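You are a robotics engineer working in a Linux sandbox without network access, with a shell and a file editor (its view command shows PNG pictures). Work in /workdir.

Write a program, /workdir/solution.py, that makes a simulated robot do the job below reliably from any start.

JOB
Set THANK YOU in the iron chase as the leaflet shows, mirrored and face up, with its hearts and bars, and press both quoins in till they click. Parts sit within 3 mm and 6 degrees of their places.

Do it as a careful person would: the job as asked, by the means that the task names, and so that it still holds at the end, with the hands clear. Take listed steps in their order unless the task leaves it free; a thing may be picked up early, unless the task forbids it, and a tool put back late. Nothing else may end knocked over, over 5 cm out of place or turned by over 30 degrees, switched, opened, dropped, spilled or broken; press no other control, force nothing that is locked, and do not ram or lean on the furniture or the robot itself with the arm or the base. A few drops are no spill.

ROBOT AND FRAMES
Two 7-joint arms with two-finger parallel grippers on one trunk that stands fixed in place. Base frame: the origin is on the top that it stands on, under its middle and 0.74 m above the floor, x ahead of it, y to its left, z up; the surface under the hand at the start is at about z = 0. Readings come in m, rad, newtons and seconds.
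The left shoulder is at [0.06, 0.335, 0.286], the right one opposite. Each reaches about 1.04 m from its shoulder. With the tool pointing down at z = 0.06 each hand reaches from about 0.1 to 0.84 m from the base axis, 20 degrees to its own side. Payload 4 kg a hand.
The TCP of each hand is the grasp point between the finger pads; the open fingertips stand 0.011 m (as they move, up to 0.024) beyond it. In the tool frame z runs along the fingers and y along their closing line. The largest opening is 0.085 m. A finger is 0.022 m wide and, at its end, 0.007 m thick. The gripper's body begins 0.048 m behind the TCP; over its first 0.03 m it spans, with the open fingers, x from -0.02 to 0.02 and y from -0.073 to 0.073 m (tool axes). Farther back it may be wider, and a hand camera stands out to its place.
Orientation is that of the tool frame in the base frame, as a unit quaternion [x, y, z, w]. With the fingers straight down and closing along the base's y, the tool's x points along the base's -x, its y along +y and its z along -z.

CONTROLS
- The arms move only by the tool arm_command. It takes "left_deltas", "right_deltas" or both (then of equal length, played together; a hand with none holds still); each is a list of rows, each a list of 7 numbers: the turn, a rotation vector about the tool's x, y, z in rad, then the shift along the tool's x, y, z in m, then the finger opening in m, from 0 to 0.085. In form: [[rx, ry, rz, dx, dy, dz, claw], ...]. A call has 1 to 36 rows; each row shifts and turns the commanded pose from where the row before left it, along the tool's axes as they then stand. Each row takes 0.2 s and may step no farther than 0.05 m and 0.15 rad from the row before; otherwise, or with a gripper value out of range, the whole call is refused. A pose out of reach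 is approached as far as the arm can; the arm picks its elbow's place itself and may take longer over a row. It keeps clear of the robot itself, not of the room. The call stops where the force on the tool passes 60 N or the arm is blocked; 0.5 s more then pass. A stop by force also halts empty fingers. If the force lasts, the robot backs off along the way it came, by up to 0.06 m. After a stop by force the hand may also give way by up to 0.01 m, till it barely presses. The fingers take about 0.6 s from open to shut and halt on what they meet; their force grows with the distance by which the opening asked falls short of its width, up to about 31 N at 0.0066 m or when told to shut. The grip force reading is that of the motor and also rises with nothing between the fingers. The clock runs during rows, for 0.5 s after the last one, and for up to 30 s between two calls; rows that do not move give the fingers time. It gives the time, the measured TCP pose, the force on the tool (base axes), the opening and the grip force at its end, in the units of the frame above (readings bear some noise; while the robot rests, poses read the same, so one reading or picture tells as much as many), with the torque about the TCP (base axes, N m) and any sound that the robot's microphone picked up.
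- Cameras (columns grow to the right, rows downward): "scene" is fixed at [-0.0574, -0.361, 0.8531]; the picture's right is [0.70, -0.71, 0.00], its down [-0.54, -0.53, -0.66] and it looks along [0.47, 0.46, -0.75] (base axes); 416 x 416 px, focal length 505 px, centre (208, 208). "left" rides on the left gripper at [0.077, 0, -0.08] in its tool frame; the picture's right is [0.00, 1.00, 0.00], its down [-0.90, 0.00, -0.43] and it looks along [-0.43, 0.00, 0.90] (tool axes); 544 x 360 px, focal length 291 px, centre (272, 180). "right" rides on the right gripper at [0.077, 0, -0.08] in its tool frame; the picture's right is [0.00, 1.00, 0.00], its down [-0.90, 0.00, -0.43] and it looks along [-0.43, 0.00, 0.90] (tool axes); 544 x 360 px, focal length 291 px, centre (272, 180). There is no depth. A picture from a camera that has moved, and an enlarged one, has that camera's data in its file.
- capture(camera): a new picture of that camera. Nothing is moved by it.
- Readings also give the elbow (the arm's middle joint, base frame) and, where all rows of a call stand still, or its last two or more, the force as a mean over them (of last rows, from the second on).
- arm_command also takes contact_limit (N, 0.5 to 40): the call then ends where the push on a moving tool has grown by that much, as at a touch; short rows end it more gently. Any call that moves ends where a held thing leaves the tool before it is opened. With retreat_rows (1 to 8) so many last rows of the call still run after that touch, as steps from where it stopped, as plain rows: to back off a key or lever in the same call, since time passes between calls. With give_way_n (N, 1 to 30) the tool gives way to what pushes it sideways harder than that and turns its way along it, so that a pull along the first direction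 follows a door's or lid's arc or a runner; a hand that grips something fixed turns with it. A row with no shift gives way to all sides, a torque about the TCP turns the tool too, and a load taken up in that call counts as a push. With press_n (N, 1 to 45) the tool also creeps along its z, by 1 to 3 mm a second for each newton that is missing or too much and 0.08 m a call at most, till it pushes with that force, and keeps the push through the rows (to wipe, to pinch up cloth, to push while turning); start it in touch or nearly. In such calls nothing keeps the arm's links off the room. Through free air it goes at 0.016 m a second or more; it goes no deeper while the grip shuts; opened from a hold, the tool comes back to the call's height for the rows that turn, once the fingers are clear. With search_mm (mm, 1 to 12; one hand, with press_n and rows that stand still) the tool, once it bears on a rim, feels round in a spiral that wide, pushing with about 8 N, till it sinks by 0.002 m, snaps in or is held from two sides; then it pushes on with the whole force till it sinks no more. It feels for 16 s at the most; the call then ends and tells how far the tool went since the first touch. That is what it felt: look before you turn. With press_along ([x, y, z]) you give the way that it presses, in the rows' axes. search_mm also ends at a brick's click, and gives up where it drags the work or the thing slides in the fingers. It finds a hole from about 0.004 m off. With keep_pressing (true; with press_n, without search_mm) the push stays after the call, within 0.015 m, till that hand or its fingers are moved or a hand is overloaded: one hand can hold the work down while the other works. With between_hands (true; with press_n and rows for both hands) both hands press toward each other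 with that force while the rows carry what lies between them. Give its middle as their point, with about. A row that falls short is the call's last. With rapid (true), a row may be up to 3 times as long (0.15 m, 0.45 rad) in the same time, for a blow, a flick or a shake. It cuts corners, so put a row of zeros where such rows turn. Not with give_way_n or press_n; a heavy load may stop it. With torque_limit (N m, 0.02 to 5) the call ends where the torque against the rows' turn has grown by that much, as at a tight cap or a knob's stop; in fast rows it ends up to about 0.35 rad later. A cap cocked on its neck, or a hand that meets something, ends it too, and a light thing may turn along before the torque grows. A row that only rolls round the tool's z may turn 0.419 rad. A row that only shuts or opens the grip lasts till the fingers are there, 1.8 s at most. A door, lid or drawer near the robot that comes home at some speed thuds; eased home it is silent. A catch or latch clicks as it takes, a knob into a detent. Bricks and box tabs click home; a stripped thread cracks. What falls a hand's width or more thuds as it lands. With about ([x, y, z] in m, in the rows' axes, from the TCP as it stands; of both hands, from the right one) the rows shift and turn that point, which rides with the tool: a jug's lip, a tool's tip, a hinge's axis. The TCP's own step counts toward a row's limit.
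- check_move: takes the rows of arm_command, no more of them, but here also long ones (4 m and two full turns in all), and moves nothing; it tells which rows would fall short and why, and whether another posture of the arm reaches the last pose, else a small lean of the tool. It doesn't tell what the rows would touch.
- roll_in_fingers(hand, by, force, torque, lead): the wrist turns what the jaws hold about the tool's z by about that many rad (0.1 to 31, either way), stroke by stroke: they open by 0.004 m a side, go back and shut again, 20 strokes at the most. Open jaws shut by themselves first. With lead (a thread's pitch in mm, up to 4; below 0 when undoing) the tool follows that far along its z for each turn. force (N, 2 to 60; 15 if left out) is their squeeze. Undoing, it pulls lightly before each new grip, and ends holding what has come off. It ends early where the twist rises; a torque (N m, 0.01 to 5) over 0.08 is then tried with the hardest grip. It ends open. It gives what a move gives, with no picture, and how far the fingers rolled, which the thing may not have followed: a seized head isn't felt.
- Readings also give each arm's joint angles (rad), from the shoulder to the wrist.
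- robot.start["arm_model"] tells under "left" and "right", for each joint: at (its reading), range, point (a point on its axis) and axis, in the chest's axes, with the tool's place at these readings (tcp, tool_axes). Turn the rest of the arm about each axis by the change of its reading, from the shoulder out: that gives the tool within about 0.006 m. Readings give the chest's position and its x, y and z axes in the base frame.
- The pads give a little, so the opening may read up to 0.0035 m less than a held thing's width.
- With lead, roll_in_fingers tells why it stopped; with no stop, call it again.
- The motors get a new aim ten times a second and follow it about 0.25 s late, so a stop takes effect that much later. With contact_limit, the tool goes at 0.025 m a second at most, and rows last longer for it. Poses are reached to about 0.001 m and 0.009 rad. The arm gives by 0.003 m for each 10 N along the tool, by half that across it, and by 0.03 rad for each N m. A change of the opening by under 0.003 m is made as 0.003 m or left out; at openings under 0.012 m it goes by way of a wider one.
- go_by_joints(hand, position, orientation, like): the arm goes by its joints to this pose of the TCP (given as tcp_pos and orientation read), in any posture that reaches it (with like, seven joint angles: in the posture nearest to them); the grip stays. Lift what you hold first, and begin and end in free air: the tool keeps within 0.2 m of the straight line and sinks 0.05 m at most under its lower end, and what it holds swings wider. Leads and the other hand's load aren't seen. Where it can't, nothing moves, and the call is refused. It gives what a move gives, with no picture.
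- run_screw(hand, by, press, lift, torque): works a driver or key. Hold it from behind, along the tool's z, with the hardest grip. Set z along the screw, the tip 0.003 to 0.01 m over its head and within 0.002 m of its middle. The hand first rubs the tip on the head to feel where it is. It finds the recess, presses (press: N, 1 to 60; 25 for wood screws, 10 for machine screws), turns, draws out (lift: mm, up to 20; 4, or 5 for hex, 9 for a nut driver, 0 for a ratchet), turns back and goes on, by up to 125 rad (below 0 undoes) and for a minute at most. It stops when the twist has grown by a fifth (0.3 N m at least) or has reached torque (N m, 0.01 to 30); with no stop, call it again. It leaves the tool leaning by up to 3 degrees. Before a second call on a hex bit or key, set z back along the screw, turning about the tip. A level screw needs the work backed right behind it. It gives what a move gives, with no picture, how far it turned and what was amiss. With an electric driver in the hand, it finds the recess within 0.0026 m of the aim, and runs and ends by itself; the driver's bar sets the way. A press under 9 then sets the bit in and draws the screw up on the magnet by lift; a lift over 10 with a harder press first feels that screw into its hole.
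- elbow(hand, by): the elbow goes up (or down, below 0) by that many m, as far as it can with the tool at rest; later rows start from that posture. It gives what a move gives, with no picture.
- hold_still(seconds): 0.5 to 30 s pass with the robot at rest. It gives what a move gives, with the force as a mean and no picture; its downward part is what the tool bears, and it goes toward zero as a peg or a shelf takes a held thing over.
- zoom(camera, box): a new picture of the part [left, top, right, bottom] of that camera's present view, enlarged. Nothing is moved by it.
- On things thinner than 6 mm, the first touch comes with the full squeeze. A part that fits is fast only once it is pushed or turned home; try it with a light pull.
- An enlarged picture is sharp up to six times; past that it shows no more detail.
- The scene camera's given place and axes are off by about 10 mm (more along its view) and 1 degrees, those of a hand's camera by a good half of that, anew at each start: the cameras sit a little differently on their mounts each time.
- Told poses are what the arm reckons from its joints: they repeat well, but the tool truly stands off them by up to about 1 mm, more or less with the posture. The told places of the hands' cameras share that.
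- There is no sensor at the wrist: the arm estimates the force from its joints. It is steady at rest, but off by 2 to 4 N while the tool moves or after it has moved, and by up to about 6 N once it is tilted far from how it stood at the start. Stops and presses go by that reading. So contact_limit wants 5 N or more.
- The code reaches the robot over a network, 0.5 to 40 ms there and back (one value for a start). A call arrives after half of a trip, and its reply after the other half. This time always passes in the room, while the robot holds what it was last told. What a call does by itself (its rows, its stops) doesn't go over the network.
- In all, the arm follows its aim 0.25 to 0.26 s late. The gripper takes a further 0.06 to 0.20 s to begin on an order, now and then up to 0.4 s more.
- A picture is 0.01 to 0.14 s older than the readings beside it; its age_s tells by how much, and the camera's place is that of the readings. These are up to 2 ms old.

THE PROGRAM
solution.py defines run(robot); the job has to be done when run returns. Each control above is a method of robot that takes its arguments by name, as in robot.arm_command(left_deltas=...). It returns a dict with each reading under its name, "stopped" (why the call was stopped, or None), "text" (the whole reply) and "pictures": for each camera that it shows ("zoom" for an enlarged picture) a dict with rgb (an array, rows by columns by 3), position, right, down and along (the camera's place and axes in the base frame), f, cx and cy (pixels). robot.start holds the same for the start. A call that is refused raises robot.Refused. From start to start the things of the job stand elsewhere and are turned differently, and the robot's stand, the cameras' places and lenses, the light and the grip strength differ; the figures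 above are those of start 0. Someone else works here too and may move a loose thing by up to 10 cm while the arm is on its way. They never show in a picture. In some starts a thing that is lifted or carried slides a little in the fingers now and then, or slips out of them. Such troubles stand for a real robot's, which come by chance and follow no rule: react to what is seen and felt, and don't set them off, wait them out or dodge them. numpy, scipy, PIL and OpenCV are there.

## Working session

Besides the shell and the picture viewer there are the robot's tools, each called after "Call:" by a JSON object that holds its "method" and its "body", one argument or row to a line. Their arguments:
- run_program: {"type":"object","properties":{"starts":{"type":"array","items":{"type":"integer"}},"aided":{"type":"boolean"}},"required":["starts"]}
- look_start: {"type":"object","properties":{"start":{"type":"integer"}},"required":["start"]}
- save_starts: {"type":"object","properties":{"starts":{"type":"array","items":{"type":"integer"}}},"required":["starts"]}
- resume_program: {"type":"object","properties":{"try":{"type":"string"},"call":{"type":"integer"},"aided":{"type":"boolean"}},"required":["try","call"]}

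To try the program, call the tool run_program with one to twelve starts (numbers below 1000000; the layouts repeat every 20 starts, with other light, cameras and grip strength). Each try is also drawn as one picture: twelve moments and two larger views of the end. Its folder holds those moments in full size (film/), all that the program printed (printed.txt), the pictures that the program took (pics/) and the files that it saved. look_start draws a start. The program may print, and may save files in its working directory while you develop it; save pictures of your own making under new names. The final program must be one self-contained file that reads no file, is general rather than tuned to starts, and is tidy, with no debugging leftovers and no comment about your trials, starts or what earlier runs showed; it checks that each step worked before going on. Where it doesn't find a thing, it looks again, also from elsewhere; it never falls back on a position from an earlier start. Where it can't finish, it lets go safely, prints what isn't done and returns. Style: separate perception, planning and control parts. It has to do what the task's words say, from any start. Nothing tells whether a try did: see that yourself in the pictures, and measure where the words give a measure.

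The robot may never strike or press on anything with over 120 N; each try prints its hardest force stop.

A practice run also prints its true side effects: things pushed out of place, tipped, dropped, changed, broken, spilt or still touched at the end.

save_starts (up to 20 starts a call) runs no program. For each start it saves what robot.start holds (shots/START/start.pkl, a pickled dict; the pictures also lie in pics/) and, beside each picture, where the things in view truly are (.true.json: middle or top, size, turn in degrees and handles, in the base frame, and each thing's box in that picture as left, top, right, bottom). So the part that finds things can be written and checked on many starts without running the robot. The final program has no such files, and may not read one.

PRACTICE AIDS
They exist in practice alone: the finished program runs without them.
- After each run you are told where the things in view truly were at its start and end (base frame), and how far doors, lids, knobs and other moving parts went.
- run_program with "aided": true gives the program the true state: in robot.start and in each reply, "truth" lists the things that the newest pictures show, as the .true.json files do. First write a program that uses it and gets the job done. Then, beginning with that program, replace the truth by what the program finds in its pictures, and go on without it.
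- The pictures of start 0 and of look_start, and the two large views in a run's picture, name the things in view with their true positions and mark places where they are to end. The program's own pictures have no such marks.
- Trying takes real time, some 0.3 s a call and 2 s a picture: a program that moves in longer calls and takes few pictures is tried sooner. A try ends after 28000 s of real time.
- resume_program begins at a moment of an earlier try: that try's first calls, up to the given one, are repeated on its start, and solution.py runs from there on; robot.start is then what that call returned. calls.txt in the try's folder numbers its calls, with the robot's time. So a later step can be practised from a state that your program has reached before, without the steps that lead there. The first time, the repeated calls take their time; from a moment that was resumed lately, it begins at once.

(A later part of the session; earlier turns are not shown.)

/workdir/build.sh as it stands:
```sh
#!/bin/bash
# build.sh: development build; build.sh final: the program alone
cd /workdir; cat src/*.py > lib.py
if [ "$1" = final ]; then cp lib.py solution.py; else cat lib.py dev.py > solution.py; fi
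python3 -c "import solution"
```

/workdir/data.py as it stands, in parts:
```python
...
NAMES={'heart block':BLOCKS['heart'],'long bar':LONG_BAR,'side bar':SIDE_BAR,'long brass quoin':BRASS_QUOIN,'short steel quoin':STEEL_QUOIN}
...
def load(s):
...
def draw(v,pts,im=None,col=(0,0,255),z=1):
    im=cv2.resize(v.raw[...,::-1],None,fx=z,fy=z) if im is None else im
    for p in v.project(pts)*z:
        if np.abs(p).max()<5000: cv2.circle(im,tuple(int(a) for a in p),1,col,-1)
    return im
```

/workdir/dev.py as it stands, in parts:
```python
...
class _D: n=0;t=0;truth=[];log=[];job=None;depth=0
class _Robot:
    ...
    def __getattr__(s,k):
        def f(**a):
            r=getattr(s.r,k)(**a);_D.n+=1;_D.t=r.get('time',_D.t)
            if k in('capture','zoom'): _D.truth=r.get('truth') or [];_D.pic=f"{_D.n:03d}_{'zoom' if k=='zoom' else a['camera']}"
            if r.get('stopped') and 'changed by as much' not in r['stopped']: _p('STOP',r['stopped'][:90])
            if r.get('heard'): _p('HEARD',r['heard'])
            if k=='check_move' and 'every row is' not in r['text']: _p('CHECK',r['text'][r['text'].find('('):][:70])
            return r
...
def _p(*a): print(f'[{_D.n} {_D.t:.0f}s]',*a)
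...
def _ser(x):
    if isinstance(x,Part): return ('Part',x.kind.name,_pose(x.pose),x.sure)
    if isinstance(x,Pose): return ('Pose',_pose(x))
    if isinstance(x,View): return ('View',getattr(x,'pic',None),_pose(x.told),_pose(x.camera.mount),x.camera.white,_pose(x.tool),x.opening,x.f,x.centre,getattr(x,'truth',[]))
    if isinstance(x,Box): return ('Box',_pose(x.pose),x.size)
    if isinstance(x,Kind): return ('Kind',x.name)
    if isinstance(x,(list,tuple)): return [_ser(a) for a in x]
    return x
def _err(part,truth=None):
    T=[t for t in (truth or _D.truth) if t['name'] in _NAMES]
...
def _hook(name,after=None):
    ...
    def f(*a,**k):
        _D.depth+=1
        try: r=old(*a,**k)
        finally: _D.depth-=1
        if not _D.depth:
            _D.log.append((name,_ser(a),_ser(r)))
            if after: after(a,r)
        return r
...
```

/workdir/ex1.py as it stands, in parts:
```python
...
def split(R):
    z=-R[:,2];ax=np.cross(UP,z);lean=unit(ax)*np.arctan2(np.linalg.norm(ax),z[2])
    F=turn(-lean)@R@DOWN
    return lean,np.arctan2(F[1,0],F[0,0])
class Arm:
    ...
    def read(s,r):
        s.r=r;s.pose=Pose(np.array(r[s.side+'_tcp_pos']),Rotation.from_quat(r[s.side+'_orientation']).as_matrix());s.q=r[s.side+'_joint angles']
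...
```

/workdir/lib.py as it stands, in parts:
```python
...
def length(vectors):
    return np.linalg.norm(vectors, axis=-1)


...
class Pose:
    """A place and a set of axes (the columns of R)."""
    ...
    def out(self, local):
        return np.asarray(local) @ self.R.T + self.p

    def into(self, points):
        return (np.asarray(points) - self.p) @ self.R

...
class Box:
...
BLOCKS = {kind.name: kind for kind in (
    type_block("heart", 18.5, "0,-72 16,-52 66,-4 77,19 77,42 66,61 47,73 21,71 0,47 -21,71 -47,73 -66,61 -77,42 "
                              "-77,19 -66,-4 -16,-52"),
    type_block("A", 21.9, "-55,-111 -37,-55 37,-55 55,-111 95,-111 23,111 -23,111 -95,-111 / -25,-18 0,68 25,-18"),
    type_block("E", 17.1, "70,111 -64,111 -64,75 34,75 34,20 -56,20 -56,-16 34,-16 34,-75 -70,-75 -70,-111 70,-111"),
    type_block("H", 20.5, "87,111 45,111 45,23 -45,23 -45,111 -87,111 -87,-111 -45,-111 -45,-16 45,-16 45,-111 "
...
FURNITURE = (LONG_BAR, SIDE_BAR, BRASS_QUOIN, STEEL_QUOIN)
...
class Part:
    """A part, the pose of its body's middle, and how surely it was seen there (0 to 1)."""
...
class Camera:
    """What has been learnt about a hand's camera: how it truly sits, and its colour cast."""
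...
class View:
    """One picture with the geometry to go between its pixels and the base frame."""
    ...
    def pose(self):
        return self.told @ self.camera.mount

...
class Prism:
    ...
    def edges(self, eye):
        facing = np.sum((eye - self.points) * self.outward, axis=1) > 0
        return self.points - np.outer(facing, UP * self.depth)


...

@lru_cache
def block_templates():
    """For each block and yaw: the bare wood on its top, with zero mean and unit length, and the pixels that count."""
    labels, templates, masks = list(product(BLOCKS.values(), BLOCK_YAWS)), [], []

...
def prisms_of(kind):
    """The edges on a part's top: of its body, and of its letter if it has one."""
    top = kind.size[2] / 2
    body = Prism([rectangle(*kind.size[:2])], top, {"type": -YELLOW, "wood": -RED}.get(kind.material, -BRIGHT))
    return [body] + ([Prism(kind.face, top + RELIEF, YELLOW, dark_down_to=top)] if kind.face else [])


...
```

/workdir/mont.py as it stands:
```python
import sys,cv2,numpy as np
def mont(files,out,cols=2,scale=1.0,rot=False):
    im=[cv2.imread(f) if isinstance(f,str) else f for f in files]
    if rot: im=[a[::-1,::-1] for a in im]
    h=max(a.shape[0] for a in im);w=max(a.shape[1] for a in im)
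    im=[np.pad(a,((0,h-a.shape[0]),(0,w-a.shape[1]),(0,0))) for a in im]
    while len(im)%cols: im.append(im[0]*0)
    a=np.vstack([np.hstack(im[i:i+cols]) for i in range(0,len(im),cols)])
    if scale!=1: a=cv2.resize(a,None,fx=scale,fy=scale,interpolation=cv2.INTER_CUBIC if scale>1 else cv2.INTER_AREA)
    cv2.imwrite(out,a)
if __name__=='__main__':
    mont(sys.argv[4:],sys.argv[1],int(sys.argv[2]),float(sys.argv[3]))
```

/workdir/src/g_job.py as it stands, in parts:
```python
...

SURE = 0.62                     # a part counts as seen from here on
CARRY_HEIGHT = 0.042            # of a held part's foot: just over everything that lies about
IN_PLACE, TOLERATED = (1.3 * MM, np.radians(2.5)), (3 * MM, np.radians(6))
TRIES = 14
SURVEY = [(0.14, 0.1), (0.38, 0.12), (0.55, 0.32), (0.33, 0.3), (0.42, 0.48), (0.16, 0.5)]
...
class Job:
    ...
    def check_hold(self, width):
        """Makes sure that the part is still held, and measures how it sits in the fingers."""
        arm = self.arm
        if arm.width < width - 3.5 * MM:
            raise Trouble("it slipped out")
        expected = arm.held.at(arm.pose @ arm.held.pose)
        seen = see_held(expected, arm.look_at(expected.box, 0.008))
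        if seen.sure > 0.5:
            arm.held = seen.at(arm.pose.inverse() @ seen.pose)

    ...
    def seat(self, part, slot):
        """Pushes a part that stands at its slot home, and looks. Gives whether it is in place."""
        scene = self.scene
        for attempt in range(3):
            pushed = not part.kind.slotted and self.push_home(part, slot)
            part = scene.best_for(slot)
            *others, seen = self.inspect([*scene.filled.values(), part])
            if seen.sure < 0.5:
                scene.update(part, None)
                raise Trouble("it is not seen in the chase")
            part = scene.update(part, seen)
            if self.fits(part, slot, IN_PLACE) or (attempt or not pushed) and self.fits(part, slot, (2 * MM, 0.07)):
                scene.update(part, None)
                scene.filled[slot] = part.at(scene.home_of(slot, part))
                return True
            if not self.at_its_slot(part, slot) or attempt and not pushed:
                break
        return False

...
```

View /workdir/runs/017_start0/film.png

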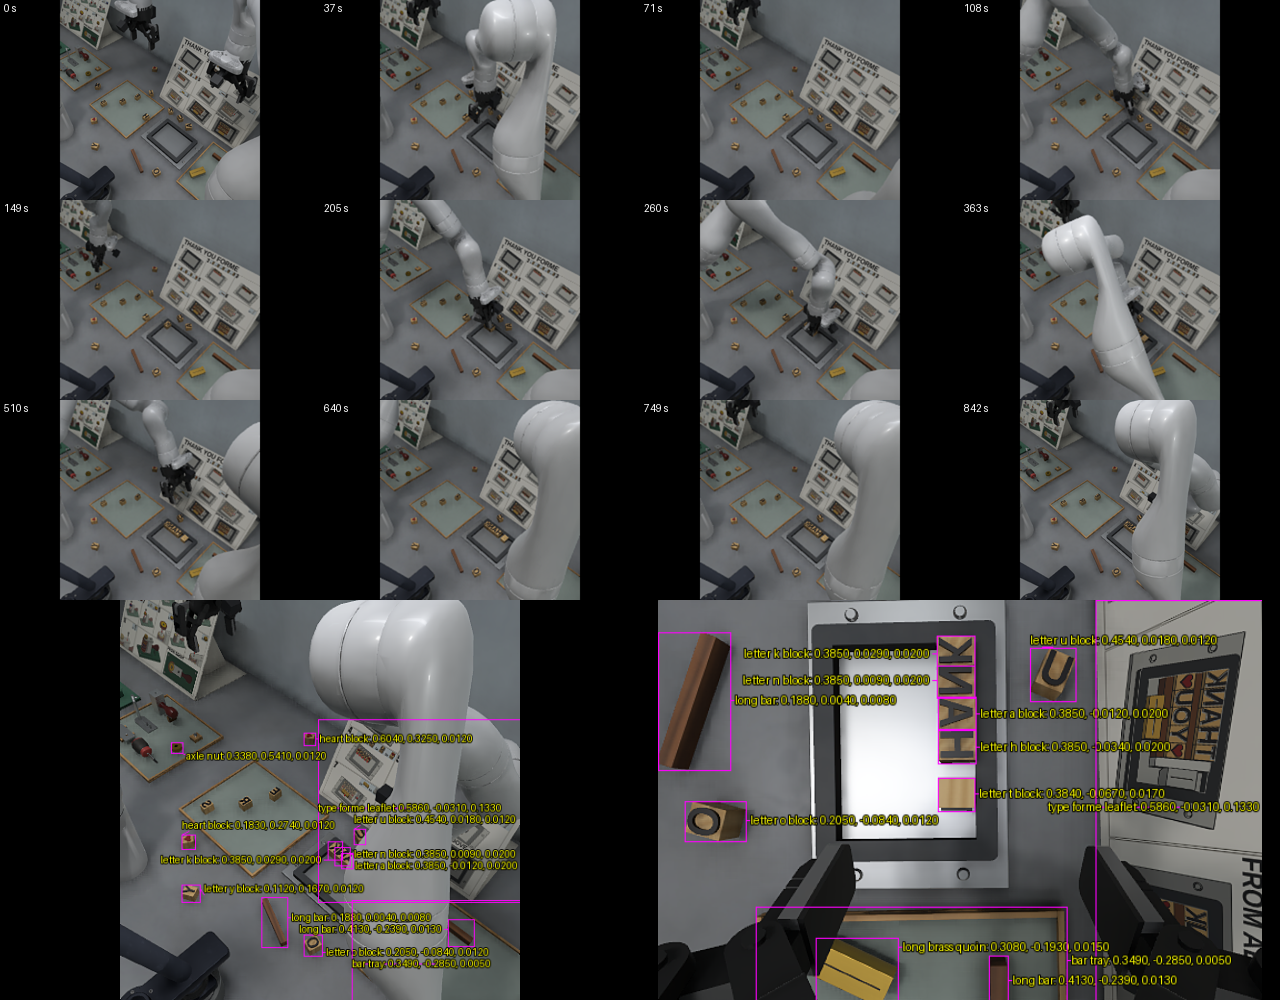

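```bash
cd /workdir && python3 - <<'E'
p='dev.py';s=open(p).read()
s=s.replace("    if isinstance(x,(list,tuple)): return [_ser(a) for a in x]\n","    if isinstance(x,(list,tuple)): return [_ser(a) for a in x]\n    if isinstance(x,Camera): return None\n")
s=s.replace("            if r.get('heard')","            if k=='arm_command' and not r.get('stopped') and ('short' in r['text'] or 'reach' in r['text']): _p('SHORT',r['text'][:160].replace('\\n',' '))\n            if r.get('heard')")
s=s.replace("_D.log.append((name,_ser(a),_ser(r)))","_D.log.append((name,_D.n,_ser(a),_ser(r)))")
open(p,'w').write(s)
E
cat > ld.py <<'E'
from data import *
from PIL import Image
KINDS={k.name:k for k in [*BLOCKS.values(),*FURNITURE]}
def de(x,run):
    if isinstance(x,list): return [de(a,run) for a in x]
    if isinstance(x,tuple) and x and isinstance(x[0],str):
        if x[0]=='Part': return Part(KINDS[x[1]],Pose(*x[2]),x[3])
        if x[0]=='Pose': return Pose(*x[1])
        if x[0]=='Box': return Box(Pose(*x[1]),x[2])
        if x[0]=='Kind': return KINDS[x[1]]
        if x[0]=='View':
            _,pic,told,mount,white,tool,op,f,c,truth=x
            cam=Camera();cam.mount=Pose(*mount);cam.white=white;R=told[1]
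            v=View(dict(rgb=np.array(Image.open(f'{run}/pics/{pic}.png').convert('RGB')),right=R[:,0],down=R[:,1],along=R[:,2],position=told[0],f=f,cx=c[0],cy=c[1]),cam,Pose(*tool),op)
            v.truth=truth;v.pic=pic;return v
    return x
def log(run,name):
    run=run if run.startswith('runs') else 'runs/'+run
    for n,k,a,r in pickle.load(open(run+'/log.pkl','rb')):
        if n==name: yield k,de(a,run),de(r,run)
def truth_of(part,view):
    T=[t for t in view.truth if t['name'] in NAMES]
    return min(T,key=lambda t:length(np.array(t['centre'])-part.pose.p)) if T else None
def overlay(v,part,im=None,col=(0,0,255),z=1):
    for pr in prisms_of(part.kind): im=draw(v,part.pose.out(pr.edges(part.pose.into(v.pose.p))),im,col,z)
    return im
E
./build.sh; sed -n 300,308p runs/017_start0/calls.txt; python3 - <<'E'
from mont import mont
import cv2
mont([cv2.imread(f'/workdir/runs/017_start0/pics/{k}_zoom.png') for k in ('149','151','220','222','173','319')],'/workdir/v/m.png',2)
E
```

```text
300 315.2 s arm_command
301 315.3 s zoom
302 321.3 s arm_command
303 321.4 s check_move
304 322.7 s arm_command
305 327.0 s arm_command
306 327.9 s arm_command
307 328.4 s check_move
308 329.3 s arm_command[ WARN:0@0.008] global loadsave.cpp:275 findDecoder imread_('/workdir/runs/017_start0/pics/149_zoom.png'): can't open/read file: check file path/integrity
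[ WARN:0@0.008] global loadsave.cpp:275 findDecoder imread_('/workdir/runs/017_start0/pics/151_zoom.png'): can't open/read file: check file path/integrity
[ WARN:0@0.008] global loadsave.cpp:275 findDecoder imread_('/workdir/runs/017_start0/pics/220_zoom.png'): can't open/read file: check file path/integrity
[ WARN:0@0.008] global loadsave.cpp:275 findDecoder imread_('/workdir/runs/017_start0/pics/222_zoom.png'): can't open/read file: check file path/integrity
[ WARN:0@0.014] global loadsave.cpp:275 findDecoder imread_('/workdir/runs/017_start0/pics/319_zoom.png'): can't open/read file: check file path/integrity
Traceback (most recent call last):
  File "<stdin>", line 3, in <module>
  File "/workdir/mont.py", line 5, in mont
    h=max(a.shape[0] for a in im);w=max(a.shape[1] for a in im)
  File "/workdir/mont.py", line 5, in <genexpr>
    h=max(a.shape[0] for a in im);w=max(a.shape[1] for a in im)
          ^^^^^^^
AttributeError: 'NoneType' object has no attribute 'shape'
```

View /workdir/v/m.png

```text
The path /workdir/v/m.png does not exist. Please provide a valid path.
```

```bash
cd /workdir && ls runs/017_start0/pics/*.png | sed 's/.*\///' | tr '\n' ' '; sed -n 1,24p runs/017_start0/calls.txt | tr '\n' ';';  sed -n 140,175p runs/017_start0/calls.txt | tr '\n' ';'; cat mont.py
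```

```text
000_left.png 000_right.png 000_scene.png 008_left.png 011_left.png 015_left.png 018_left.png 022_left.png 025_left.png 029_left.png 032_left.png 037_right.png 041_right.png 044_right.png 048_right.png 051_right.png 055_right.png 059_right.png 060_zoom.png 061_zoom.png 062_zoom.png 063_zoom.png 064_zoom.png 067_right.png 068_zoom.png 070_zoom.png 071_zoom.png 072_zoom.png 073_zoom.png 074_zoom.png 075_zoom.png 076_zoom.png 079_right.png 080_zoom.png 084_right.png 087_right.png 091_right.png 096_left.png 097_zoom.png 098_zoom.png 099_zoom.png 102_left.png 103_zoom.png 105_zoom.png 106_zoom.png 107_zoom.png 110_left.png 111_zoom.png 112_zoom.png 116_left.png 117_zoom.png 118_zoom.png 119_zoom.png 120_zoom.png 123_left.png 124_zoom.png 125_zoom.png 126_zoom.png 130_left.png 131_zoom.png 136_zoom.png 138_zoom.png 147_zoom.png 167_zoom.png 171_zoom.png 173_zoom.png 179_left.png 180_zoom.png 181_zoom.png 182_zoom.png 187_zoom.png 189_zoom.png 198_zoom.png 216_zoom.png 222_left.png 223_zoom.png 224_zoom.png 225_zoom.png 228_left.png 229_zoom.png 232_left.png 233_zoom.png 234_zoom.png 235_zoom.png 237_zoom.png 245_zoom.png 250_zoom.png 252_zoom.png 258_left.png 259_zoom.png 263_zoom.png 265_zoom.png 271_left.png 272_zoom.png 276_zoom.png 278_zoom.png 288_zoom.png 306_zoom.png 310_zoom.png 312_zoom.png 321_zoom.png 338_zoom.png 347_zoom.png 349_zoom.png 358_zoom.png 374_zoom.png 379_right.png 380_zoom.png 383_right.png 384_zoom.png 385_zoom.png 388_right.png 389_zoom.png 392_right.png 398_left.png 401_left.png 404_left.png 405_zoom.png 406_zoom.png 407_zoom.png 410_left.png 411_zoom.png 412_zoom.png 413_zoom.png 414_zoom.png 419_left.png 423_left.png 426_left.png 429_left.png 433_left.png 434_zoom.png 435_zoom.png 436_zoom.png 439_left.png 440_zoom.png 441_zoom.png 442_zoom.png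 447_right.png 448_zoom.png 449_zoom.png 458_right.png 459_zoom.png 463_right.png 464_zoom.png 467_right.png 468_zoom.png 469_zoom.png 472_right.png 473_zoom.png 474_zoom.png 475_zoom.png 479_left.png 482_left.png 485_left.png 486_zoom.png 487_zoom.png 490_left.png 491_zoom.png 492_zoom.png 497_left.png 498_zoom.png 502_left.png 503_zoom.png 506_left.png 509_left.png 510_zoom.png 513_left.png 514_zoom.png 518_left.png 519_zoom.png 524_right.png 525_zoom.png 526_zoom.png 535_right.png 536_zoom.png 537_zoom.png 540_right.png 541_zoom.png 544_right.png 545_zoom.png 547_zoom.png 550_right.png 551_zoom.png 552_zoom.png 556_left.png 559_left.png 562_left.png 563_zoom.png 564_zoom.png 567_left.png 568_zoom.png 569_zoom.png 573_left.png 578_left.png 581_left.png 582_zoom.png 585_left.png 586_zoom.png 589_left.png 590_zoom.png 593_left.png 594_zoom.png 599_right.png 600_zoom.png 601_zoom.png 611_right.png 612_zoom.png 613_zoom.png 616_right.png 617_zoom.png 620_right.png 621_zoom.png 622_zoom.png 623_zoom.png 626_right.png 627_zoom.png 631_left.png 634_left.png 637_left.png 638_zoom.png 639_zoom.png 640_zoom.png 641_zoom.png 642_zoom.png 645_left.png 646_zoom.png 647_zoom.png 652_left.png 656_left.png 657_zoom.png 660_left.png 663_left.png 666_left.png 667_zoom.png 668_zoom.png 671_left.png 672_zoom.png 678_right.png 679_zoom.png 688_right.png 689_zoom.png 690_zoom.png 693_right.png 694_zoom.png 697_right.png 698_zoom.png 701_right.png 702_zoom.png 706_left.png 709_left.png 712_left.png 713_zoom.png 714_zoom.png 715_zoom.png 718_left.png 719_zoom.png 720_zoom.png 722_zoom.png 726_left.png 730_left.png 733_left.png 734_zoom.png 737_left.png 738_zoom.png 741_left.png 742_zoom.png 743_zoom.png 746_left.png 747_zoom.png 748_zoom.png 754_right.png 755_zoom.png 756_zoom.png 765_right.png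 766_zoom.png 769_right.png 770_zoom.png 773_right.png 774_zoom.png 775_zoom.png 776_zoom.png 779_right.png 780_zoom.png 784_left.png 787_left.png 790_left.png 791_zoom.png 792_zoom.png 793_zoom.png 796_left.png 797_zoom.png 799_zoom.png 803_left.png 807_left.png 810_left.png 813_left.png 814_zoom.png 817_left.png 818_zoom.png 819_zoom.png 822_left.png 823_zoom.png 829_right.png 830_zoom.png 831_zoom.png 1 0.9 s arm_command;2 4.0 s go_by_joints;3 4.9 s arm_command;4 7.6 s go_by_joints;5 7.6 s check_move;6 10.6 s arm_command;7 10.6 s capture;8 10.9 s check_move;9 12.4 s arm_command;10 12.4 s capture;11 13.3 s check_move;12 15.4 s arm_command;13 15.4 s capture;14 15.5 s check_move;15 17.2 s arm_command;16 17.2 s capture;17 17.2 s check_move;18 18.7 s arm_command;19 18.7 s capture;20 18.7 s check_move;21 21.9 s arm_command;22 21.9 s capture;23 21.9 s check_move;24 24.6 s arm_command;140 129.2 s arm_command;141 130.5 s arm_command;142 131.8 s arm_command;143 131.8 s check_move;144 133.1 s arm_command;145 133.1 s zoom;146 134.0 s check_move;147 135.3 s arm_command;148 138.2 s arm_command;149 138.2 s zoom;150 139.3 s arm_command;151 139.3 s zoom;152 140.2 s arm_command;153 141.5 s arm_command;154 141.6 s check_move;155 143.7 s arm_command;156 143.7 s capture;157 144.2 s zoom;158 144.2 s zoom;159 144.2 s zoom;160 145.1 s check_move;161 146.6 s arm_command;162 148.7 s arm_command;163 148.7 s zoom;164 149.8 s arm_command;165 149.8 s zoom;166 150.6 s check_move;167 151.5 s arm_command;168 152.8 s arm_command;169 154.9 s arm_command;170 156.2 s arm_command;171 157.7 s arm_command;172 162.1 s arm_command;173 162.1 s zoom;174 163.1 s arm_command;175 165.7 s arm_command;import sys,cv2,numpy as np
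def mont(files,out,cols=2,scale=1.0,rot=False):
    im=[cv2.imread(f) if isinstance(f,str) else f for f in files]
    if rot: im=[a[::-1,::-1] for a in im]
    h=max(a.shape[0] for a in im);w=max(a.shape[1] for a in im)
    im=[np.pad(a,((0,h-a.shape[0]),(0,w-a.shape[1]),(0,0))) for a in im]
    while len(im)%cols: im.append(im[0]*0)
    a=np.vstack([np.hstack(im[i:i+cols]) for i in range(0,len(im),cols)])
    if scale!=1: a=cv2.resize(a,None,fx=scale,fy=scale,interpolation=cv2.INTER_CUBIC if scale>1 else cv2.INTER_AREA)
    cv2.imwrite(out,a)
if __name__=='__main__':
    mont(sys.argv[4:],sys.argv[1],int(sys.argv[2]),float(sys.argv[3]))
```

```bash
cd /workdir && df -h . | tail -1 && python3 - <<'E'
p='dev.py';s=open(p).read()
s=s.replace("""_D.pic=f"{_D.n:03d}_{'zoom' if k=='zoom' else a['camera']}\"""","_D.pic=getattr(_D,'pic',-1)+1")
open(p,'w').write(s)
p='ld.py';s=open(p).read()
s=s.replace("f'{run}/pics/{pic}.png'","picfile(run,pic)")
s=s.replace("def de(x,run):","""@lru_cache
def picfiles(run): return sorted((f for f in glob.glob(run+'/pics/*.png') if '/000_' not in f),key=lambda f:int(os.path.basename(f).split('_')[0]))
def picfile(run,pic): return f'{run}/pics/{pic}.png' if isinstance(pic,str) else picfiles(run)[pic]
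def de(x,run):""")
open(p,'w').write(s)
E
./build.sh; python3 mont.py v/m.png 2 1 runs/017_start0/pics/{171,173,250,252,198,358}_zoom.png
```

```text
/dev/vda        252G  2.3G   79G   3% /
```

View /workdir/v/m.png

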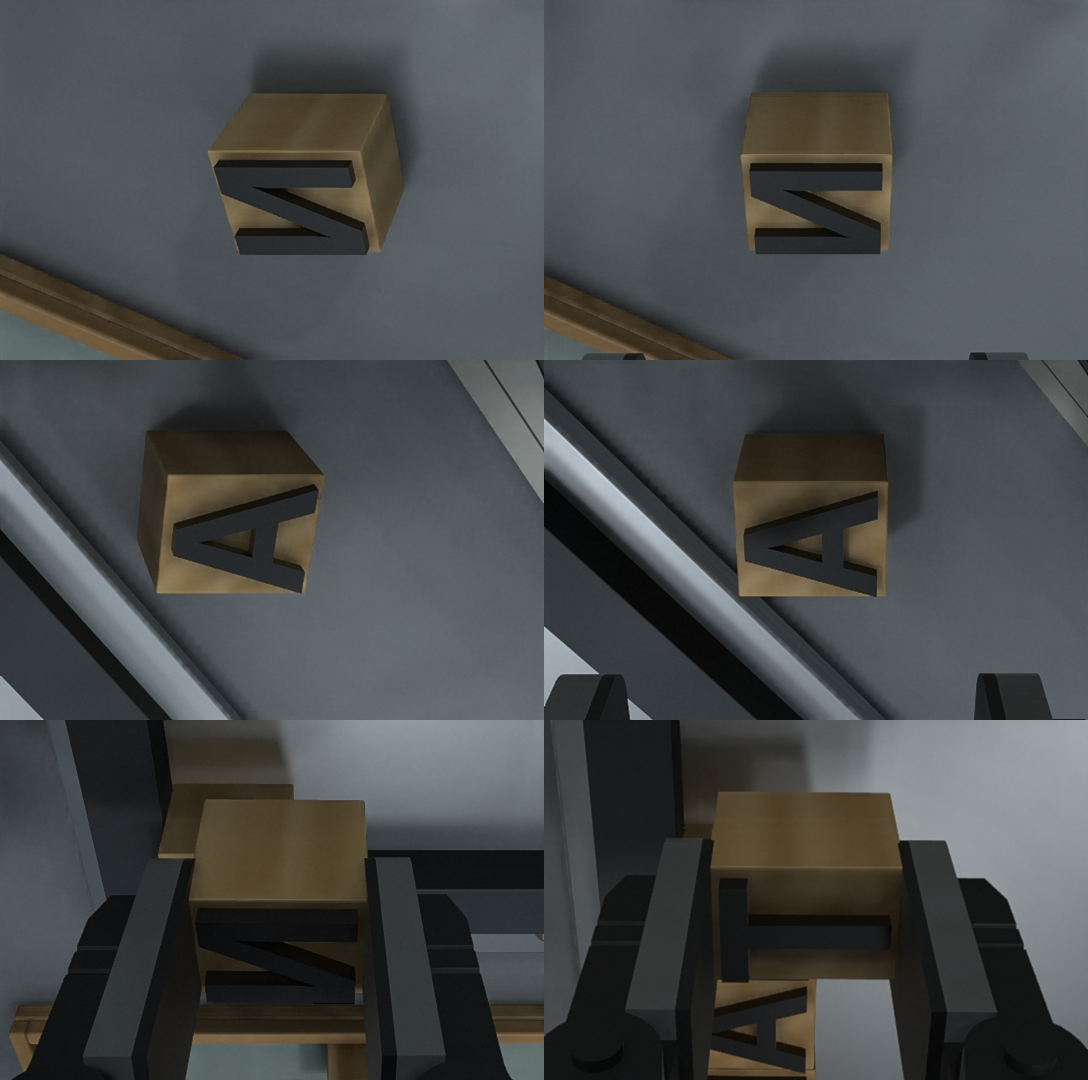

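```bash
cd /workdir && sed -i 's/        if seen.sure > 0.5:/        if seen.sure > 1.5:/; s/^SURE = 0.62 /SURE = 0.55 /; s/^TRIES = 14/TRIES = 4/' src/g_job.py && sed -i 's/            if seen.sure < 0.5:/            if seen.sure < 0.1:/' src/g_job.py && ./build.sh
```

```text
(no output)
```

Call:
{"method": "run_program", "body": {
  "starts": [0,3,6],
  "aided": true
}}

```text
start 0: the program ran to its end; ended at 173 s after 185 calls; force stops 0; side effects: none; picture: runs/018_start0/film.png
truly, at the start (base frame, m): letter k block middle [0.455, 0.075, 0.012], turned -35.0 degrees; letter n block middle [0.318, 0.433, 0.012], turned 124.0 degrees; letter a block middle [0.446, -0.037, 0.012], turned 50.0 degrees; letter h block middle [0.351, 0.126, 0.017], turned 91.0 degrees; letter t block middle [0.47, 0.215, 0.012], turned 147.0 degrees; heart block middle [0.183, 0.274, 0.012], turned -122.0 degrees; letter u block middle [0.454, 0.018, 0.012], turned -24.0 degrees; letter o block middle [0.205, -0.084, 0.012], turned -106.0 degrees; letter y block middle [0.112, 0.167, 0.012], turned 28.0 degrees; heart block middle [0.604, 0.325, 0.012], turned 32.0 degrees; long bar middle [0.413, -0.239, 0.013], turned -89.0 degrees; long bar middle [0.188, 0.004, 0.008], turned 69.0 degrees; long brass quoin middle [0.308, -0.193, 0.015], turned -26.0 degrees; type forme leaflet middle [0.586, -0.031, 0.133], turned -89.0 degrees; letter e block middle [0.406, 0.24, 0.017], turned -86.0 degrees; letter r block middle [0.338, 0.267, 0.017], turned -94.0 degrees
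truly, at the end (base frame, m): letter k block middle [0.385, 0.029, 0.02], turned -90.0 degrees; letter n block middle [0.318, 0.433, 0.012], turned 124.0 degrees; letter a block middle [0.446, -0.037, 0.012], turned 50.0 degrees; letter h block middle [0.351, 0.126, 0.017], turned 91.0 degrees; letter t block middle [0.47, 0.215, 0.012], turned 147.0 degrees; heart block middle [0.183, 0.274, 0.012], turned -122.0 degrees; letter u block middle [0.454, 0.018, 0.012], turned -24.0 degrees; letter o block middle [0.205, -0.084, 0.012], turned -106.0 degrees; letter y block middle [0.112, 0.167, 0.012], turned 28.0 degrees; heart block middle [0.604, 0.325, 0.012], turned 32.0 degrees; long bar middle [0.413, -0.239, 0.013], turned -89.0 degrees; long bar middle [0.188, 0.004, 0.008], turned 69.0 degrees; side bar middle [0.264, -0.33, 0.013], turned -87.0 degrees; long brass quoin middle [0.308, -0.193, 0.015], turned -26.0 degrees; axle nut middle [0.338, 0.541, 0.012], turned -90.0 degrees; letter s block middle [0.27, 0.321, 0.017], turned -94.0 degrees
............................................................................................................................................................................................................................................................................................................................................................................................................................................................................................................................................................................................................................................................................................................................................................................................................................................................................................................................................................................................................................................................................................................................................................................................................................................................................................................................................................................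.......................................................................................................................................................................................................................................................................................................................................................................................................................................................................................................................................................................................................................................................................................................................................................................................................................................................................................................................................................................................................................................................................................................................................................................................................................

start 3: the program ran to its end; ended at 773 s after 687 calls; force stops 0; side effects: none; picture: runs/018_start3/film.png
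truly, at the start (base frame, m): letter k block middle [0.414, 0.139, 0.017], turned -123.0 degrees; letter n block middle [0.246, 0.149, 0.017], turned -30.0 degrees; letter a block middle [0.448, 0.445, 0.012], turned 50.0 degrees; letter h block middle [0.347, 0.322, 0.017], turned 129.0 degrees; letter t block middle [0.173, 0.063, 0.012], turned -54.0 degrees; heart block middle [0.074, 0.243, 0.012], turned -177.0 degrees; letter u block middle [0.398, 0.281, 0.017], turned -158.0 degrees; letter o block middle [0.55, 0.34, 0.012], turned -140.0 degrees; letter y block middle [0.343, 0.091, 0.012], turned 85.0 degrees; heart block middle [0.107, 0.047, 0.012], turned 37.0 degrees; long bar middle [0.416, -0.164, 0.008], turned -9.0 degrees; long bar middle [0.293, -0.36, 0.013], turned -157.0 degrees; side bar middle [0.414, -0.288, 0.013], turned -103.0 degrees; long brass quoin middle [0.205, -0.056, 0.01], turned 125.0 degrees; type forme leaflet middle [0.592, -0.038, 0.133], turned -90.0 degrees; letter r block middle [0.338, 0.267, 0.017], turned -94.0 degrees
truly, at the end (base frame, m): letter k block middle [0.384, 0.029, 0.02], turned -91.0 degrees; letter n block middle [0.384, 0.009, 0.02], turned -91.0 degrees; letter a block middle [0.383, -0.012, 0.02], turned -91.0 degrees; letter h block middle [0.382, -0.034, 0.02], turned -91.0 degrees; letter t block middle [0.384, -0.053, 0.02], turned -91.0 degrees; letter y block middle [0.343, 0.091, 0.012], turned 85.0 degrees; heart block middle [0.107, 0.047, 0.012], turned 37.0 degrees; long bar middle [0.416, -0.164, 0.008], turned -9.0 degrees; long bar middle [0.293, -0.36, 0.013], turned -157.0 degrees; side bar middle [0.414, -0.288, 0.013], turned -103.0 degrees; short steel quoin middle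 [0.164, -0.209, 0.01], turned -155.0 degrees; long brass quoin middle [0.205, -0.056, 0.01], turned 125.0 degrees; axle nut middle [0.338, 0.541, 0.012], turned -90.0 degrees; letter r block middle [0.338, 0.267, 0.017], turned -94.0 degrees; letter s block middle [0.27, 0.321, 0.017], turned -94.0 degrees; stubby screwdriver middle [0.273, 0.575, 0.022], turned -90.0 degrees
....................................................................................................................................................................................................................................................................................................................................................................................................................................................................................................................................................................................................................................................................................................................................................................................................................................................................................................................................................................................................................................................................................................................................................................................................................................................................................................................................................................................................................................................................................................................................................................................................................................................................................................................................................................................................................................................................................................................................................................................................................................................................................................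...............................................................................................................................................................................................................................................................................................................................................................................................................................................................................................

start 6: the program ran to its end; ended at 325 s after 293 calls; force stops 0; side effects: none; picture: runs/018_start6/film.png
truly, at the start (base frame, m): letter k block middle [0.294, 0.07, 0.012], turned -104.0 degrees; letter n block middle [0.285, -0.05, 0.012], turned -130.0 degrees; letter a block middle [0.566, 0.215, 0.012], turned 12.0 degrees; letter h block middle [0.431, 0.41, 0.012], turned -86.0 degrees; letter t block middle [0.493, -0.047, 0.012], turned 12.0 degrees; heart block middle [0.534, 0.385, 0.012], turned -42.0 degrees; letter u block middle [0.439, 0.202, 0.017], turned 119.0 degrees; letter o block middle [0.199, 0.065, 0.012], turned -33.0 degrees; letter y block middle [0.289, 0.023, 0.012], turned -120.0 degrees; heart block middle [0.332, 0.208, 0.017], turned -41.0 degrees; long bar middle [0.329, -0.478, 0.008], turned -39.0 degrees; long bar middle [0.339, -0.244, 0.013], turned 34.0 degrees; side bar middle [0.453, -0.371, 0.013], turned -8.0 degrees; short steel quoin middle [0.207, -0.093, 0.01], turned -125.0 degrees; long brass quoin middle [0.15, -0.336, 0.01], turned 138.0 degrees; type forme leaflet middle [0.639, -0.03, 0.133], turned -90.0 degrees
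truly, at the end (base frame, m): letter k block middle [0.434, 0.029, 0.02], turned -91.0 degrees; letter n block middle [0.434, 0.009, 0.02], turned -90.0 degrees; letter a block middle [0.433, -0.014, 0.02], turned -90.0 degrees; letter h block middle [0.431, 0.41, 0.012], turned -86.0 degrees; letter t block middle [0.493, -0.047, 0.012], turned 12.0 degrees; heart block middle [0.534, 0.385, 0.012], turned -42.0 degrees; letter u block middle [0.439, 0.202, 0.017], turned 119.0 degrees; letter o block middle [0.199, 0.065, 0.012], turned -33.0 degrees; letter y block middle [0.289, 0.023, 0.012], turned -120.0 degrees; heart block middle [0.332, 0.208, 0.017], turned -41.0 degrees; long bar middle [0.329, -0.478, 0.008], turned -39.0 degrees; long bar middle [0.339, -0.244, 0.013], turned 34.0 degrees; side bar middle [0.453, -0.371, 0.013], turned -8.0 degrees; short steel quoin middle [0.207, -0.093, 0.01], turned -125.0 degrees; long brass quoin middle [0.15, -0.336, 0.01], turned 138.0 degrees; type forme leaflet middle [0.639, -0.03, 0.133], turned -90.0 degrees
..............................................................................................................................................................................................................................................................................................................................................................................................................................................................................................................................................................................................................................................................................................................................................................................................................................................................................................................................................................................................................................................................................................................................................................................................................................................................................................................................................................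.....................................................................................................................................................................................................................................................................................................................................................................................................................................................................................................................................................................................................................................................................................................................................................................................................................................................................................................................................................................................................................................................................................................................................................................................................................................
```

```bash
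cd /workdir; cat > lg.sh <<'E'
#!/bin/bash
# lg.sh run-folder: the log without the routine lines
for r in "$@"; do echo "== $r"; grep -v -e '    feel' -e '^\.\.\.' -e unwind runs/$r/printed.txt | cut -c1-${W:-200}; done
E
chmod +x lg.sh; W=260 ./lg.sh 018_start0 018_start3 018_start6
```

```text
== 018_start0
[28 29s] calibrate 6 (array([348.2, -31.1,   8. ]), np.float64(-90.11)) [ 6.4 -5.6  9.6]
[47 49s] calibrate 6 (array([349.5, -30.6,   8. ]), np.float64(-90.23)) [-2.7  4.9 -5.4]
[114 96s] stock 17 A 0.84; E 0.96; H 0.92; K 0.85; N 0.80; O 0.83; R 0.94; S 0.86; T 0.84; U 0.88; Y 0.81; brass quoin 0.95; heart 0.81; heart 0.93; long bar 0.85; side bar 0.98; steel quoin 0.92
[115 96s]   plan left final c0.7 lean 10 q [-0.8  0.2  0.8  2.1 -0.3  1.3  2.9]
[120 105s]   locate K 0.62 [455.  74.  11.] err [ 0.  -0.8 -0.4] -0.2 tilt 0
[121 105s]   plan left final c0.7 lean 10 q [ 0.8  0.6  0.4  1.9 -0.5  0.5  0.5]
[128 115s]   held 0.75 moved [ 2.6 -1.3 -1.6] 3.5 err [-0.1 -3.9  2.2] 0.4 tilt 0
[144 136s]   chase 0.87 moved 0.8 err [ 0.2 -1.4 -0.4] -0.3 tilt 0
[144 136s] FILLED K
[145 136s]   plan left final c0.9 lean 10 q [ 0.5  0.5 -0.2  2.1 -0.4  0.4  1.2]
[150 142s]   locate N 0.69 [318. 432.  11.] err [-0.  -1.  -0.4] 0.1 tilt 0
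[151 142s]   plan left final c0.9 lean 10 q [0.1 0.4 0.4 2.3 0.  0.5 1.2]
N: the fingers met something on their way down
[156 149s]   plan left final c0.9 lean 10 q [0.1 0.4 0.4 2.3 0.  0.5 1.2]
[160 152s]   locate N 0.66 [318. 432.  11.] err [-0.2 -1.2 -0.3] 0.1 tilt 0
[161 152s]   plan left final c0.9 lean 10 q [0.1 0.4 0.4 2.3 0.  0.5 1.2]
N: the fingers met something on their way down
[166 158s]   plan left final c0.9 lean 10 q [0.1 0.4 0.4 2.3 0.  0.5 1.2]
[170 161s]   locate N 0.49 [318. 432.  11.] err [-0.  -1.  -0.3] 0.1 tilt 0
N: it is not where it was
[179 166s]   plan left final c0.9 lean 10 q [-1.1  0.5 -0.4  2.  -0.2  1.   2.4]
[184 172s]   locate N 0.54 [318. 432.  11.] err [-0.1 -0.8 -0.4] 0.3 tilt 0
N: it is not where it was
Not done: the N could not be set.
[185 173s] END cpu 24
== 018_start3
[28 32s] calibrate 6 (array([346.4, -30.3,   8. ]), np.float64(-90.02)) [ 0.6 -6.3  2.2]
[47 54s] calibrate 6 (array([347.6, -30. ,   8. ]), np.float64(-90.1)) [ 0.2 -4.7  0.6]
[116 103s] stock 18 A 0.86; E 0.88; H 0.94; K 0.89; N 0.80 [245. 149.  13.]; O 0.79 [548. 339.  13.]; R 0.92; S 0.82; T 0.84; U 0.85; Y 0.87; brass quoin 0.84; heart 0.80 [105.  47.  13.]; side bar 0.92; side bar 0.61 [286.  17.  15.]; side bar 0.55 [315.  48.
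[117 103s]   plan left final c0.1 lean 0 q [-0.6  0.2  1.1  2.1 -0.4  1.4  3. ]
[122 112s]   locate K 0.77 [412. 138.  16.] err [-2.1 -0.5 -0.4] -0.0 tilt 0
[123 112s]   plan left final c0.1 lean 0 q [ 0.7  0.5  0.3  2.  -0.2  0.7  1.9]
[130 121s]   held 0.70 moved [ 0.5  1.5 -1.4] 2.0 err [-1.7 -2.3  1.5] 0.0 tilt 0
[146 142s]   chase 0.83 moved 1.6 err [-1.6 -0.7 -0.4] -0.6 tilt 0
[157 156s]   chase 0.82 moved 0.6 err [-1.9 -0.1 -0.4] -0.1 tilt 0
[157 156s] FILLED K
[159 160s]   plan right final c0.7 lean 0 q [-0.5  0.2 -0.3  1.6  0.1  1.4  1.8]
[164 167s]   locate N 0.72 [244. 149.  16.] err [-2.4 -0.3 -0.3] 0.1 tilt 0
[165 167s]   plan right final c0.1 lean 0 q [ 0.8  0.8 -0.6  1.6  0.6  1.   1. ]
[172 178s]   held 0.49 moved [ 5.5 -2.4 -6.3] 2.6 err [-3.   5.5  6.8] 0.0 tilt 1
[188 200s]   chase 0.85 0.81 moved 0.6 0.5 err [-1.6 -0.5 -0.4] -0.6 tilt 0
[188 200s] FILLED N
[190 203s]   plan left final c0.9 lean 0 q [ 0.2  0.2  0.6  1.6 -0.1  1.4  2. ]
[195 210s]   locate A 0.69 [447. 444.  11.] err [-1.4 -0.5 -0.4] -0.1 tilt 0
[196 210s]   plan left final c0.2 lean 0 q [ 0.3  0.7  0.9  2.  -0.8  0.9  0.2]
[203 223s]   held 0.68 moved [-1.7  1.1  3.5] 5.4 err [-2.   2.7 -3.9] -0.2 tilt 0
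[219 244s]   chase 0.81 0.74 0.87 moved 0.7 0.4 0.4 err [-1.7 -0.8 -0.4] -0.6 tilt 0
[219 244s] FILLED A
[220 244s]   plan left final c0.7 lean 0 q [ 0.6  0.5 -0.1  2.1 -0.6  0.4  1.4]
[225 249s]   locate H 0.72 [346. 321.  16.] err [-1.4 -0.7 -0.3] -0.5 tilt 0
[226 249s]   plan left final c0.7 lean 0 q [ 0.3  0.4  0.4  2.3 -0.3  0.5  1.3]
[233 262s]   held 0.55 moved [ 2.2 -1.7  1.6] 10.4 err [-1.3  2.4 -1.9] -0.3 tilt 0
[249 283s]   chase 0.90 0.79 0.84 0.92 moved 0.6 0.4 0.6 0.3 err [-1.6 -0.8 -0.4] -0.2 tilt 0
[249 283s] FILLED H
[250 283s]   plan left final c0.6 lean 0 q [ 1.6  1.1  1.1  1.4 -0.6  1.4 -2. ]
[255 291s]   locate T 0.72 [171.  63.  11.] err [-2.  -0.2 -0.4] 0.1 tilt 0
[256 291s]   plan left final c0.5 lean 0 q [ 1.5  0.4  0.4  2.3 -0.3  0.5  0.1]
[263 301s]   held 0.71 moved [ 8.1  1.  -6.4] 5.4 err [-2.8 -6.9  6.7] -0.2 tilt 0
[279 323s]   chase 0.86 0.79 0.81 0.73 0.21 moved 0.6 0.5 1.8 3.2 1.8 err [-1.8  5.9 -0.4] -4.4 tilt 0
[289 334s]   chase 0.78 0.82 0.81 0.73 0.21 moved 0.6 0.5 1.7 3.2 0.1 err [-1.4  6.9 -0.4] -5.5 tilt 0
[299 345s]   chase 0.78 0.72 0.85 0.88 0.15 moved 0.7 0.6 1.7 3.2 0.1 err [-1.4  6.7 -0.4] -4.7 tilt 0
[300 345s]   plan left final c0.7 lean 0 q [ 0.5  0.5 -0.2  2.1 -0.4  0.4  1.3]
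[305 350s]   locate T 0.79 [383. -61.  19.] err [-2.  -0.4 -0.3] -0.3 tilt 0
[306 350s]   plan left final c0.7 lean 0 q [ 0.9  0.7  0.1  1.6 -0.1  0.9  0.9]
[313 359s]   held 0.69 moved [2.5 1.9 0.3] 3.0 err [-2.7 -3.7  2.2] -0.4 tilt 0
[329 380s]   chase 0.88 0.73 0.76 0.39 0.89 moved 1.0 1.5 2.8 2.5 1.1 err [-1.4 -0.4 -0.4] -0.1 tilt 0
[329 380s] FILLED T
long bar: it was not found
long bar: it was not found
[585 661s]   plan right final c0.3 lean 0 q [-0.5  0.2 -0.4  2.3 -0.4  0.9  2.4]
[590 667s]   locate long bar 0.35 [ 414. -164.    7.] err [-1.6  0.1 -0.6] -0.0 tilt 0
long bar: it is not where it was
long bar: it was not found
Not done: the long bar could not be set.
[687 773s] END cpu 103
== 018_start6
[28 39s] calibrate 6 (array([397.3, -28.9,   8. ]), np.float64(-90.1)) [-1.6  6.  -7.5]
[47 59s] calibrate 6 (array([396.4, -30. ,   8. ]), np.float64(-89.97)) [-2.7 -4.  10.8]
[115 106s] stock 18 A 0.83; E 0.81; H 0.82; K 0.83; N 0.76 [282. -49.  13.]; O 0.74 [197.  66.  13.]; R 0.89; S 0.88; T 0.83; U 0.82; Y 0.89; brass quoin 0.92; heart 0.94; heart 0.67 [530. 387.  13.]; long bar 0.81; long bar 0.77 [ 328. -477.   10.]; side bar 
[116 106s]   plan left final c0.1 lean 0 q [-1.   0.2  0.7  2.1 -0.3  1.3  2.8]
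[121 115s]   locate K 0.74 [293.  71.  11.] err [-1.   0.7 -0.4] -0.0 tilt 0
[122 115s]   plan left final c0.0 lean 0 q [ 0.8  0.4 -0.1  2.1  0.   0.6  0.9]
[129 125s]   held 0.59 moved [-1.6  1.8  1.4] 0.7 err [-1.4  2.1 -1.8] 0.8 tilt 0
[144 144s]   chase 0.31 moved 1.4 err [ 0.3  0.7 -0.4] -0.2 tilt 0
[151 152s]   chase 0.46 moved 1.4 err [-0.4  0.3 -0.4] 0.1 tilt 0
[151 152s] FILLED K
[152 152s]   plan left final c0.1 lean 0 q [ 0.4  0.6 -0.3  1.9 -0.3  0.5  1.2]
[157 157s]   locate N 0.79 [284. -49.  11.] err [-0.6  1.1 -0.3] -0.4 tilt 0
[158 157s]   plan left final c0.0 lean 0 q [ 0.9  0.6 -0.2  1.8  0.2  0.7  1.1]
[165 168s]   held 0.42 moved [-0.5  2.  -3.6] 8.3 err [-1.8  0.3  3.8] -0.1 tilt 0
[181 190s]   chase 0.43 0.73 moved 0.3 0.6 err [-0.7  1.6 -0.3] -0.2 tilt 0
[181 190s] FILLED N
[182 190s]   plan left STAGE [ 210.  -210.    10.7] c5.3 lean 10 q [ 0.4  0.6 -0.3  1.9 -0.2  0.5  1.1]
[187 200s]   locate A 0.66 [565. 216.  11.] err [-1.2  1.1 -0.4] 0.4 tilt 0
[188 200s]   plan left STAGE [ 210.  -210.    10.7] c5.2 lean 10 q [ 0.5  0.8  0.7  1.7 -0.8  0.9 -1.3]
A: the grip missed
[195 210s]   plan left STAGE [ 210.  -210.    10.7] c5.2 lean 10 q [ 0.5  0.8  0.7  1.7 -0.8  0.9 -1.3]
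[199 214s]   locate E 0.06 [569. 223.  11.] NOTHING THERE
A: it is not where it was
[206 222s]   plan left final c0.2 lean 0 q [-0.3  0.7 -0.3  1.6 -0.3  0.9  1.8]
[211 229s]   locate A 0.56 [574. 309.  11.] err [-1.6  1.5 -0.4] 0.1 tilt 0
[212 229s]   plan left final c0.1 lean 0 q [ 0.3  0.7  0.5  1.6 -0.4  0.9  0.1]
[219 241s]   held 0.66 moved [-1.8 -0.3  1.7] 2.4 err [-0.4  3.1 -2.3] -0.9 tilt 0
[235 262s]   chase 0.15 0.82 0.15 moved 0.6 0.1 3.3 err [-0.2  6.4 -0.4] 2.5 tilt 0
[242 270s]   chase 0.08 0.77 0.15 moved 0.6 0.3 0.4 err [-0.5  6.8 -0.4] -0.9 tilt 0
[245 271s]   chase 0.28 0.76 0.17 moved 0.4 0.4 0.1 err [-0.6  6.8 -0.4] -0.7 tilt 0
[246 271s]   plan left final c0.7 lean 0 q [ 0.4  0.6 -0.3  1.9 -0.2  0.5  1.1]
[251 276s]   locate A 0.76 [434. -15.  19.] err [-0.8  0.9 -0.3] -0.7 tilt 0
[252 276s]   plan left final c0.7 lean 0 q [ 0.7  0.7 -0.1  1.6  0.   0.9  0.8]
[259 284s]   held 0.68 moved [-1.9  1.5  1.7] 3.1 err [-1.2  3.  -1.5] -0.1 tilt 0
[275 305s]   chase 0.79 0.79 0.82 moved 2.5 1.1 2.2 err [-0.8  0.4 -0.3] -0.5 tilt 0
[282 312s]   chase 0.50 0.72 0.79 moved 1.4 0.9 1.9 err [-1.1  1.3 -0.4] -1.2 tilt 0
[293 325s]   chase 0.38 0.73 0.83 moved 1.1 1.4 3.0 err [-0.6  0.6 -0.4] -1.1 tilt 0
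Not done: the A could not be set.
[293 325s] END cpu 32
```

```bash
cd /workdir && cat > s1.py <<'E'
from ld import *
ims=[]
for run,ks in (('018_start3',(279,329)),('018_start6',(144,235,242,293))):
    for k,a,r in log(run,'see_in_chase'):
        if k in ks:
            im=None
            for p in r: im=overlay(a[1],p,im)
            ims.append(im)
mont(ims,'v/m.png',2)
E
python3 s1.py; sed -n '/^\[263/,/^\[279/p' runs/018_start3/printed.txt; sed -n '/^\[219/,/^\[235/p' runs/018_start6/printed.txt; grep -B1 "fingers met" runs/018_start0/printed.txt
```

```text
[263 301s]   held 0.71 moved [ 8.1  1.  -6.4] 5.4 err [-2.8 -6.9  6.7] -0.2 tilt 0
[265 305s]     feel 3.4 stop
[270 312s]     feel 0.9 
[271 314s]     feel 1.4 stop
[274 319s]     feel 0.5 
[275 320s]     feel 1.4 
[279 323s]   chase 0.86 0.79 0.81 0.73 0.21 moved 0.6 0.5 1.8 3.2 1.8 err [-1.8  5.9 -0.4] -4.4 tilt 0
[219 241s]   held 0.66 moved [-1.8 -0.3  1.7] 2.4 err [-0.4  3.1 -2.3] -0.9 tilt 0
[221 245s]     feel 3.1 stop
[226 252s]     feel 0.3 
[227 254s]     feel 1.6 stop
[230 258s]     feel 0.3 
[231 259s]     feel 2.7 
[235 262s]   chase 0.15 0.82 0.15 moved 0.6 0.1 3.3 err [-0.2  6.4 -0.4] 2.5 tilt 0
[154 147s]     feel 2.7 
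N: the fingers met something on their way down
--
[164 157s]     feel 3.1 
N: the fingers met something on their way down
```

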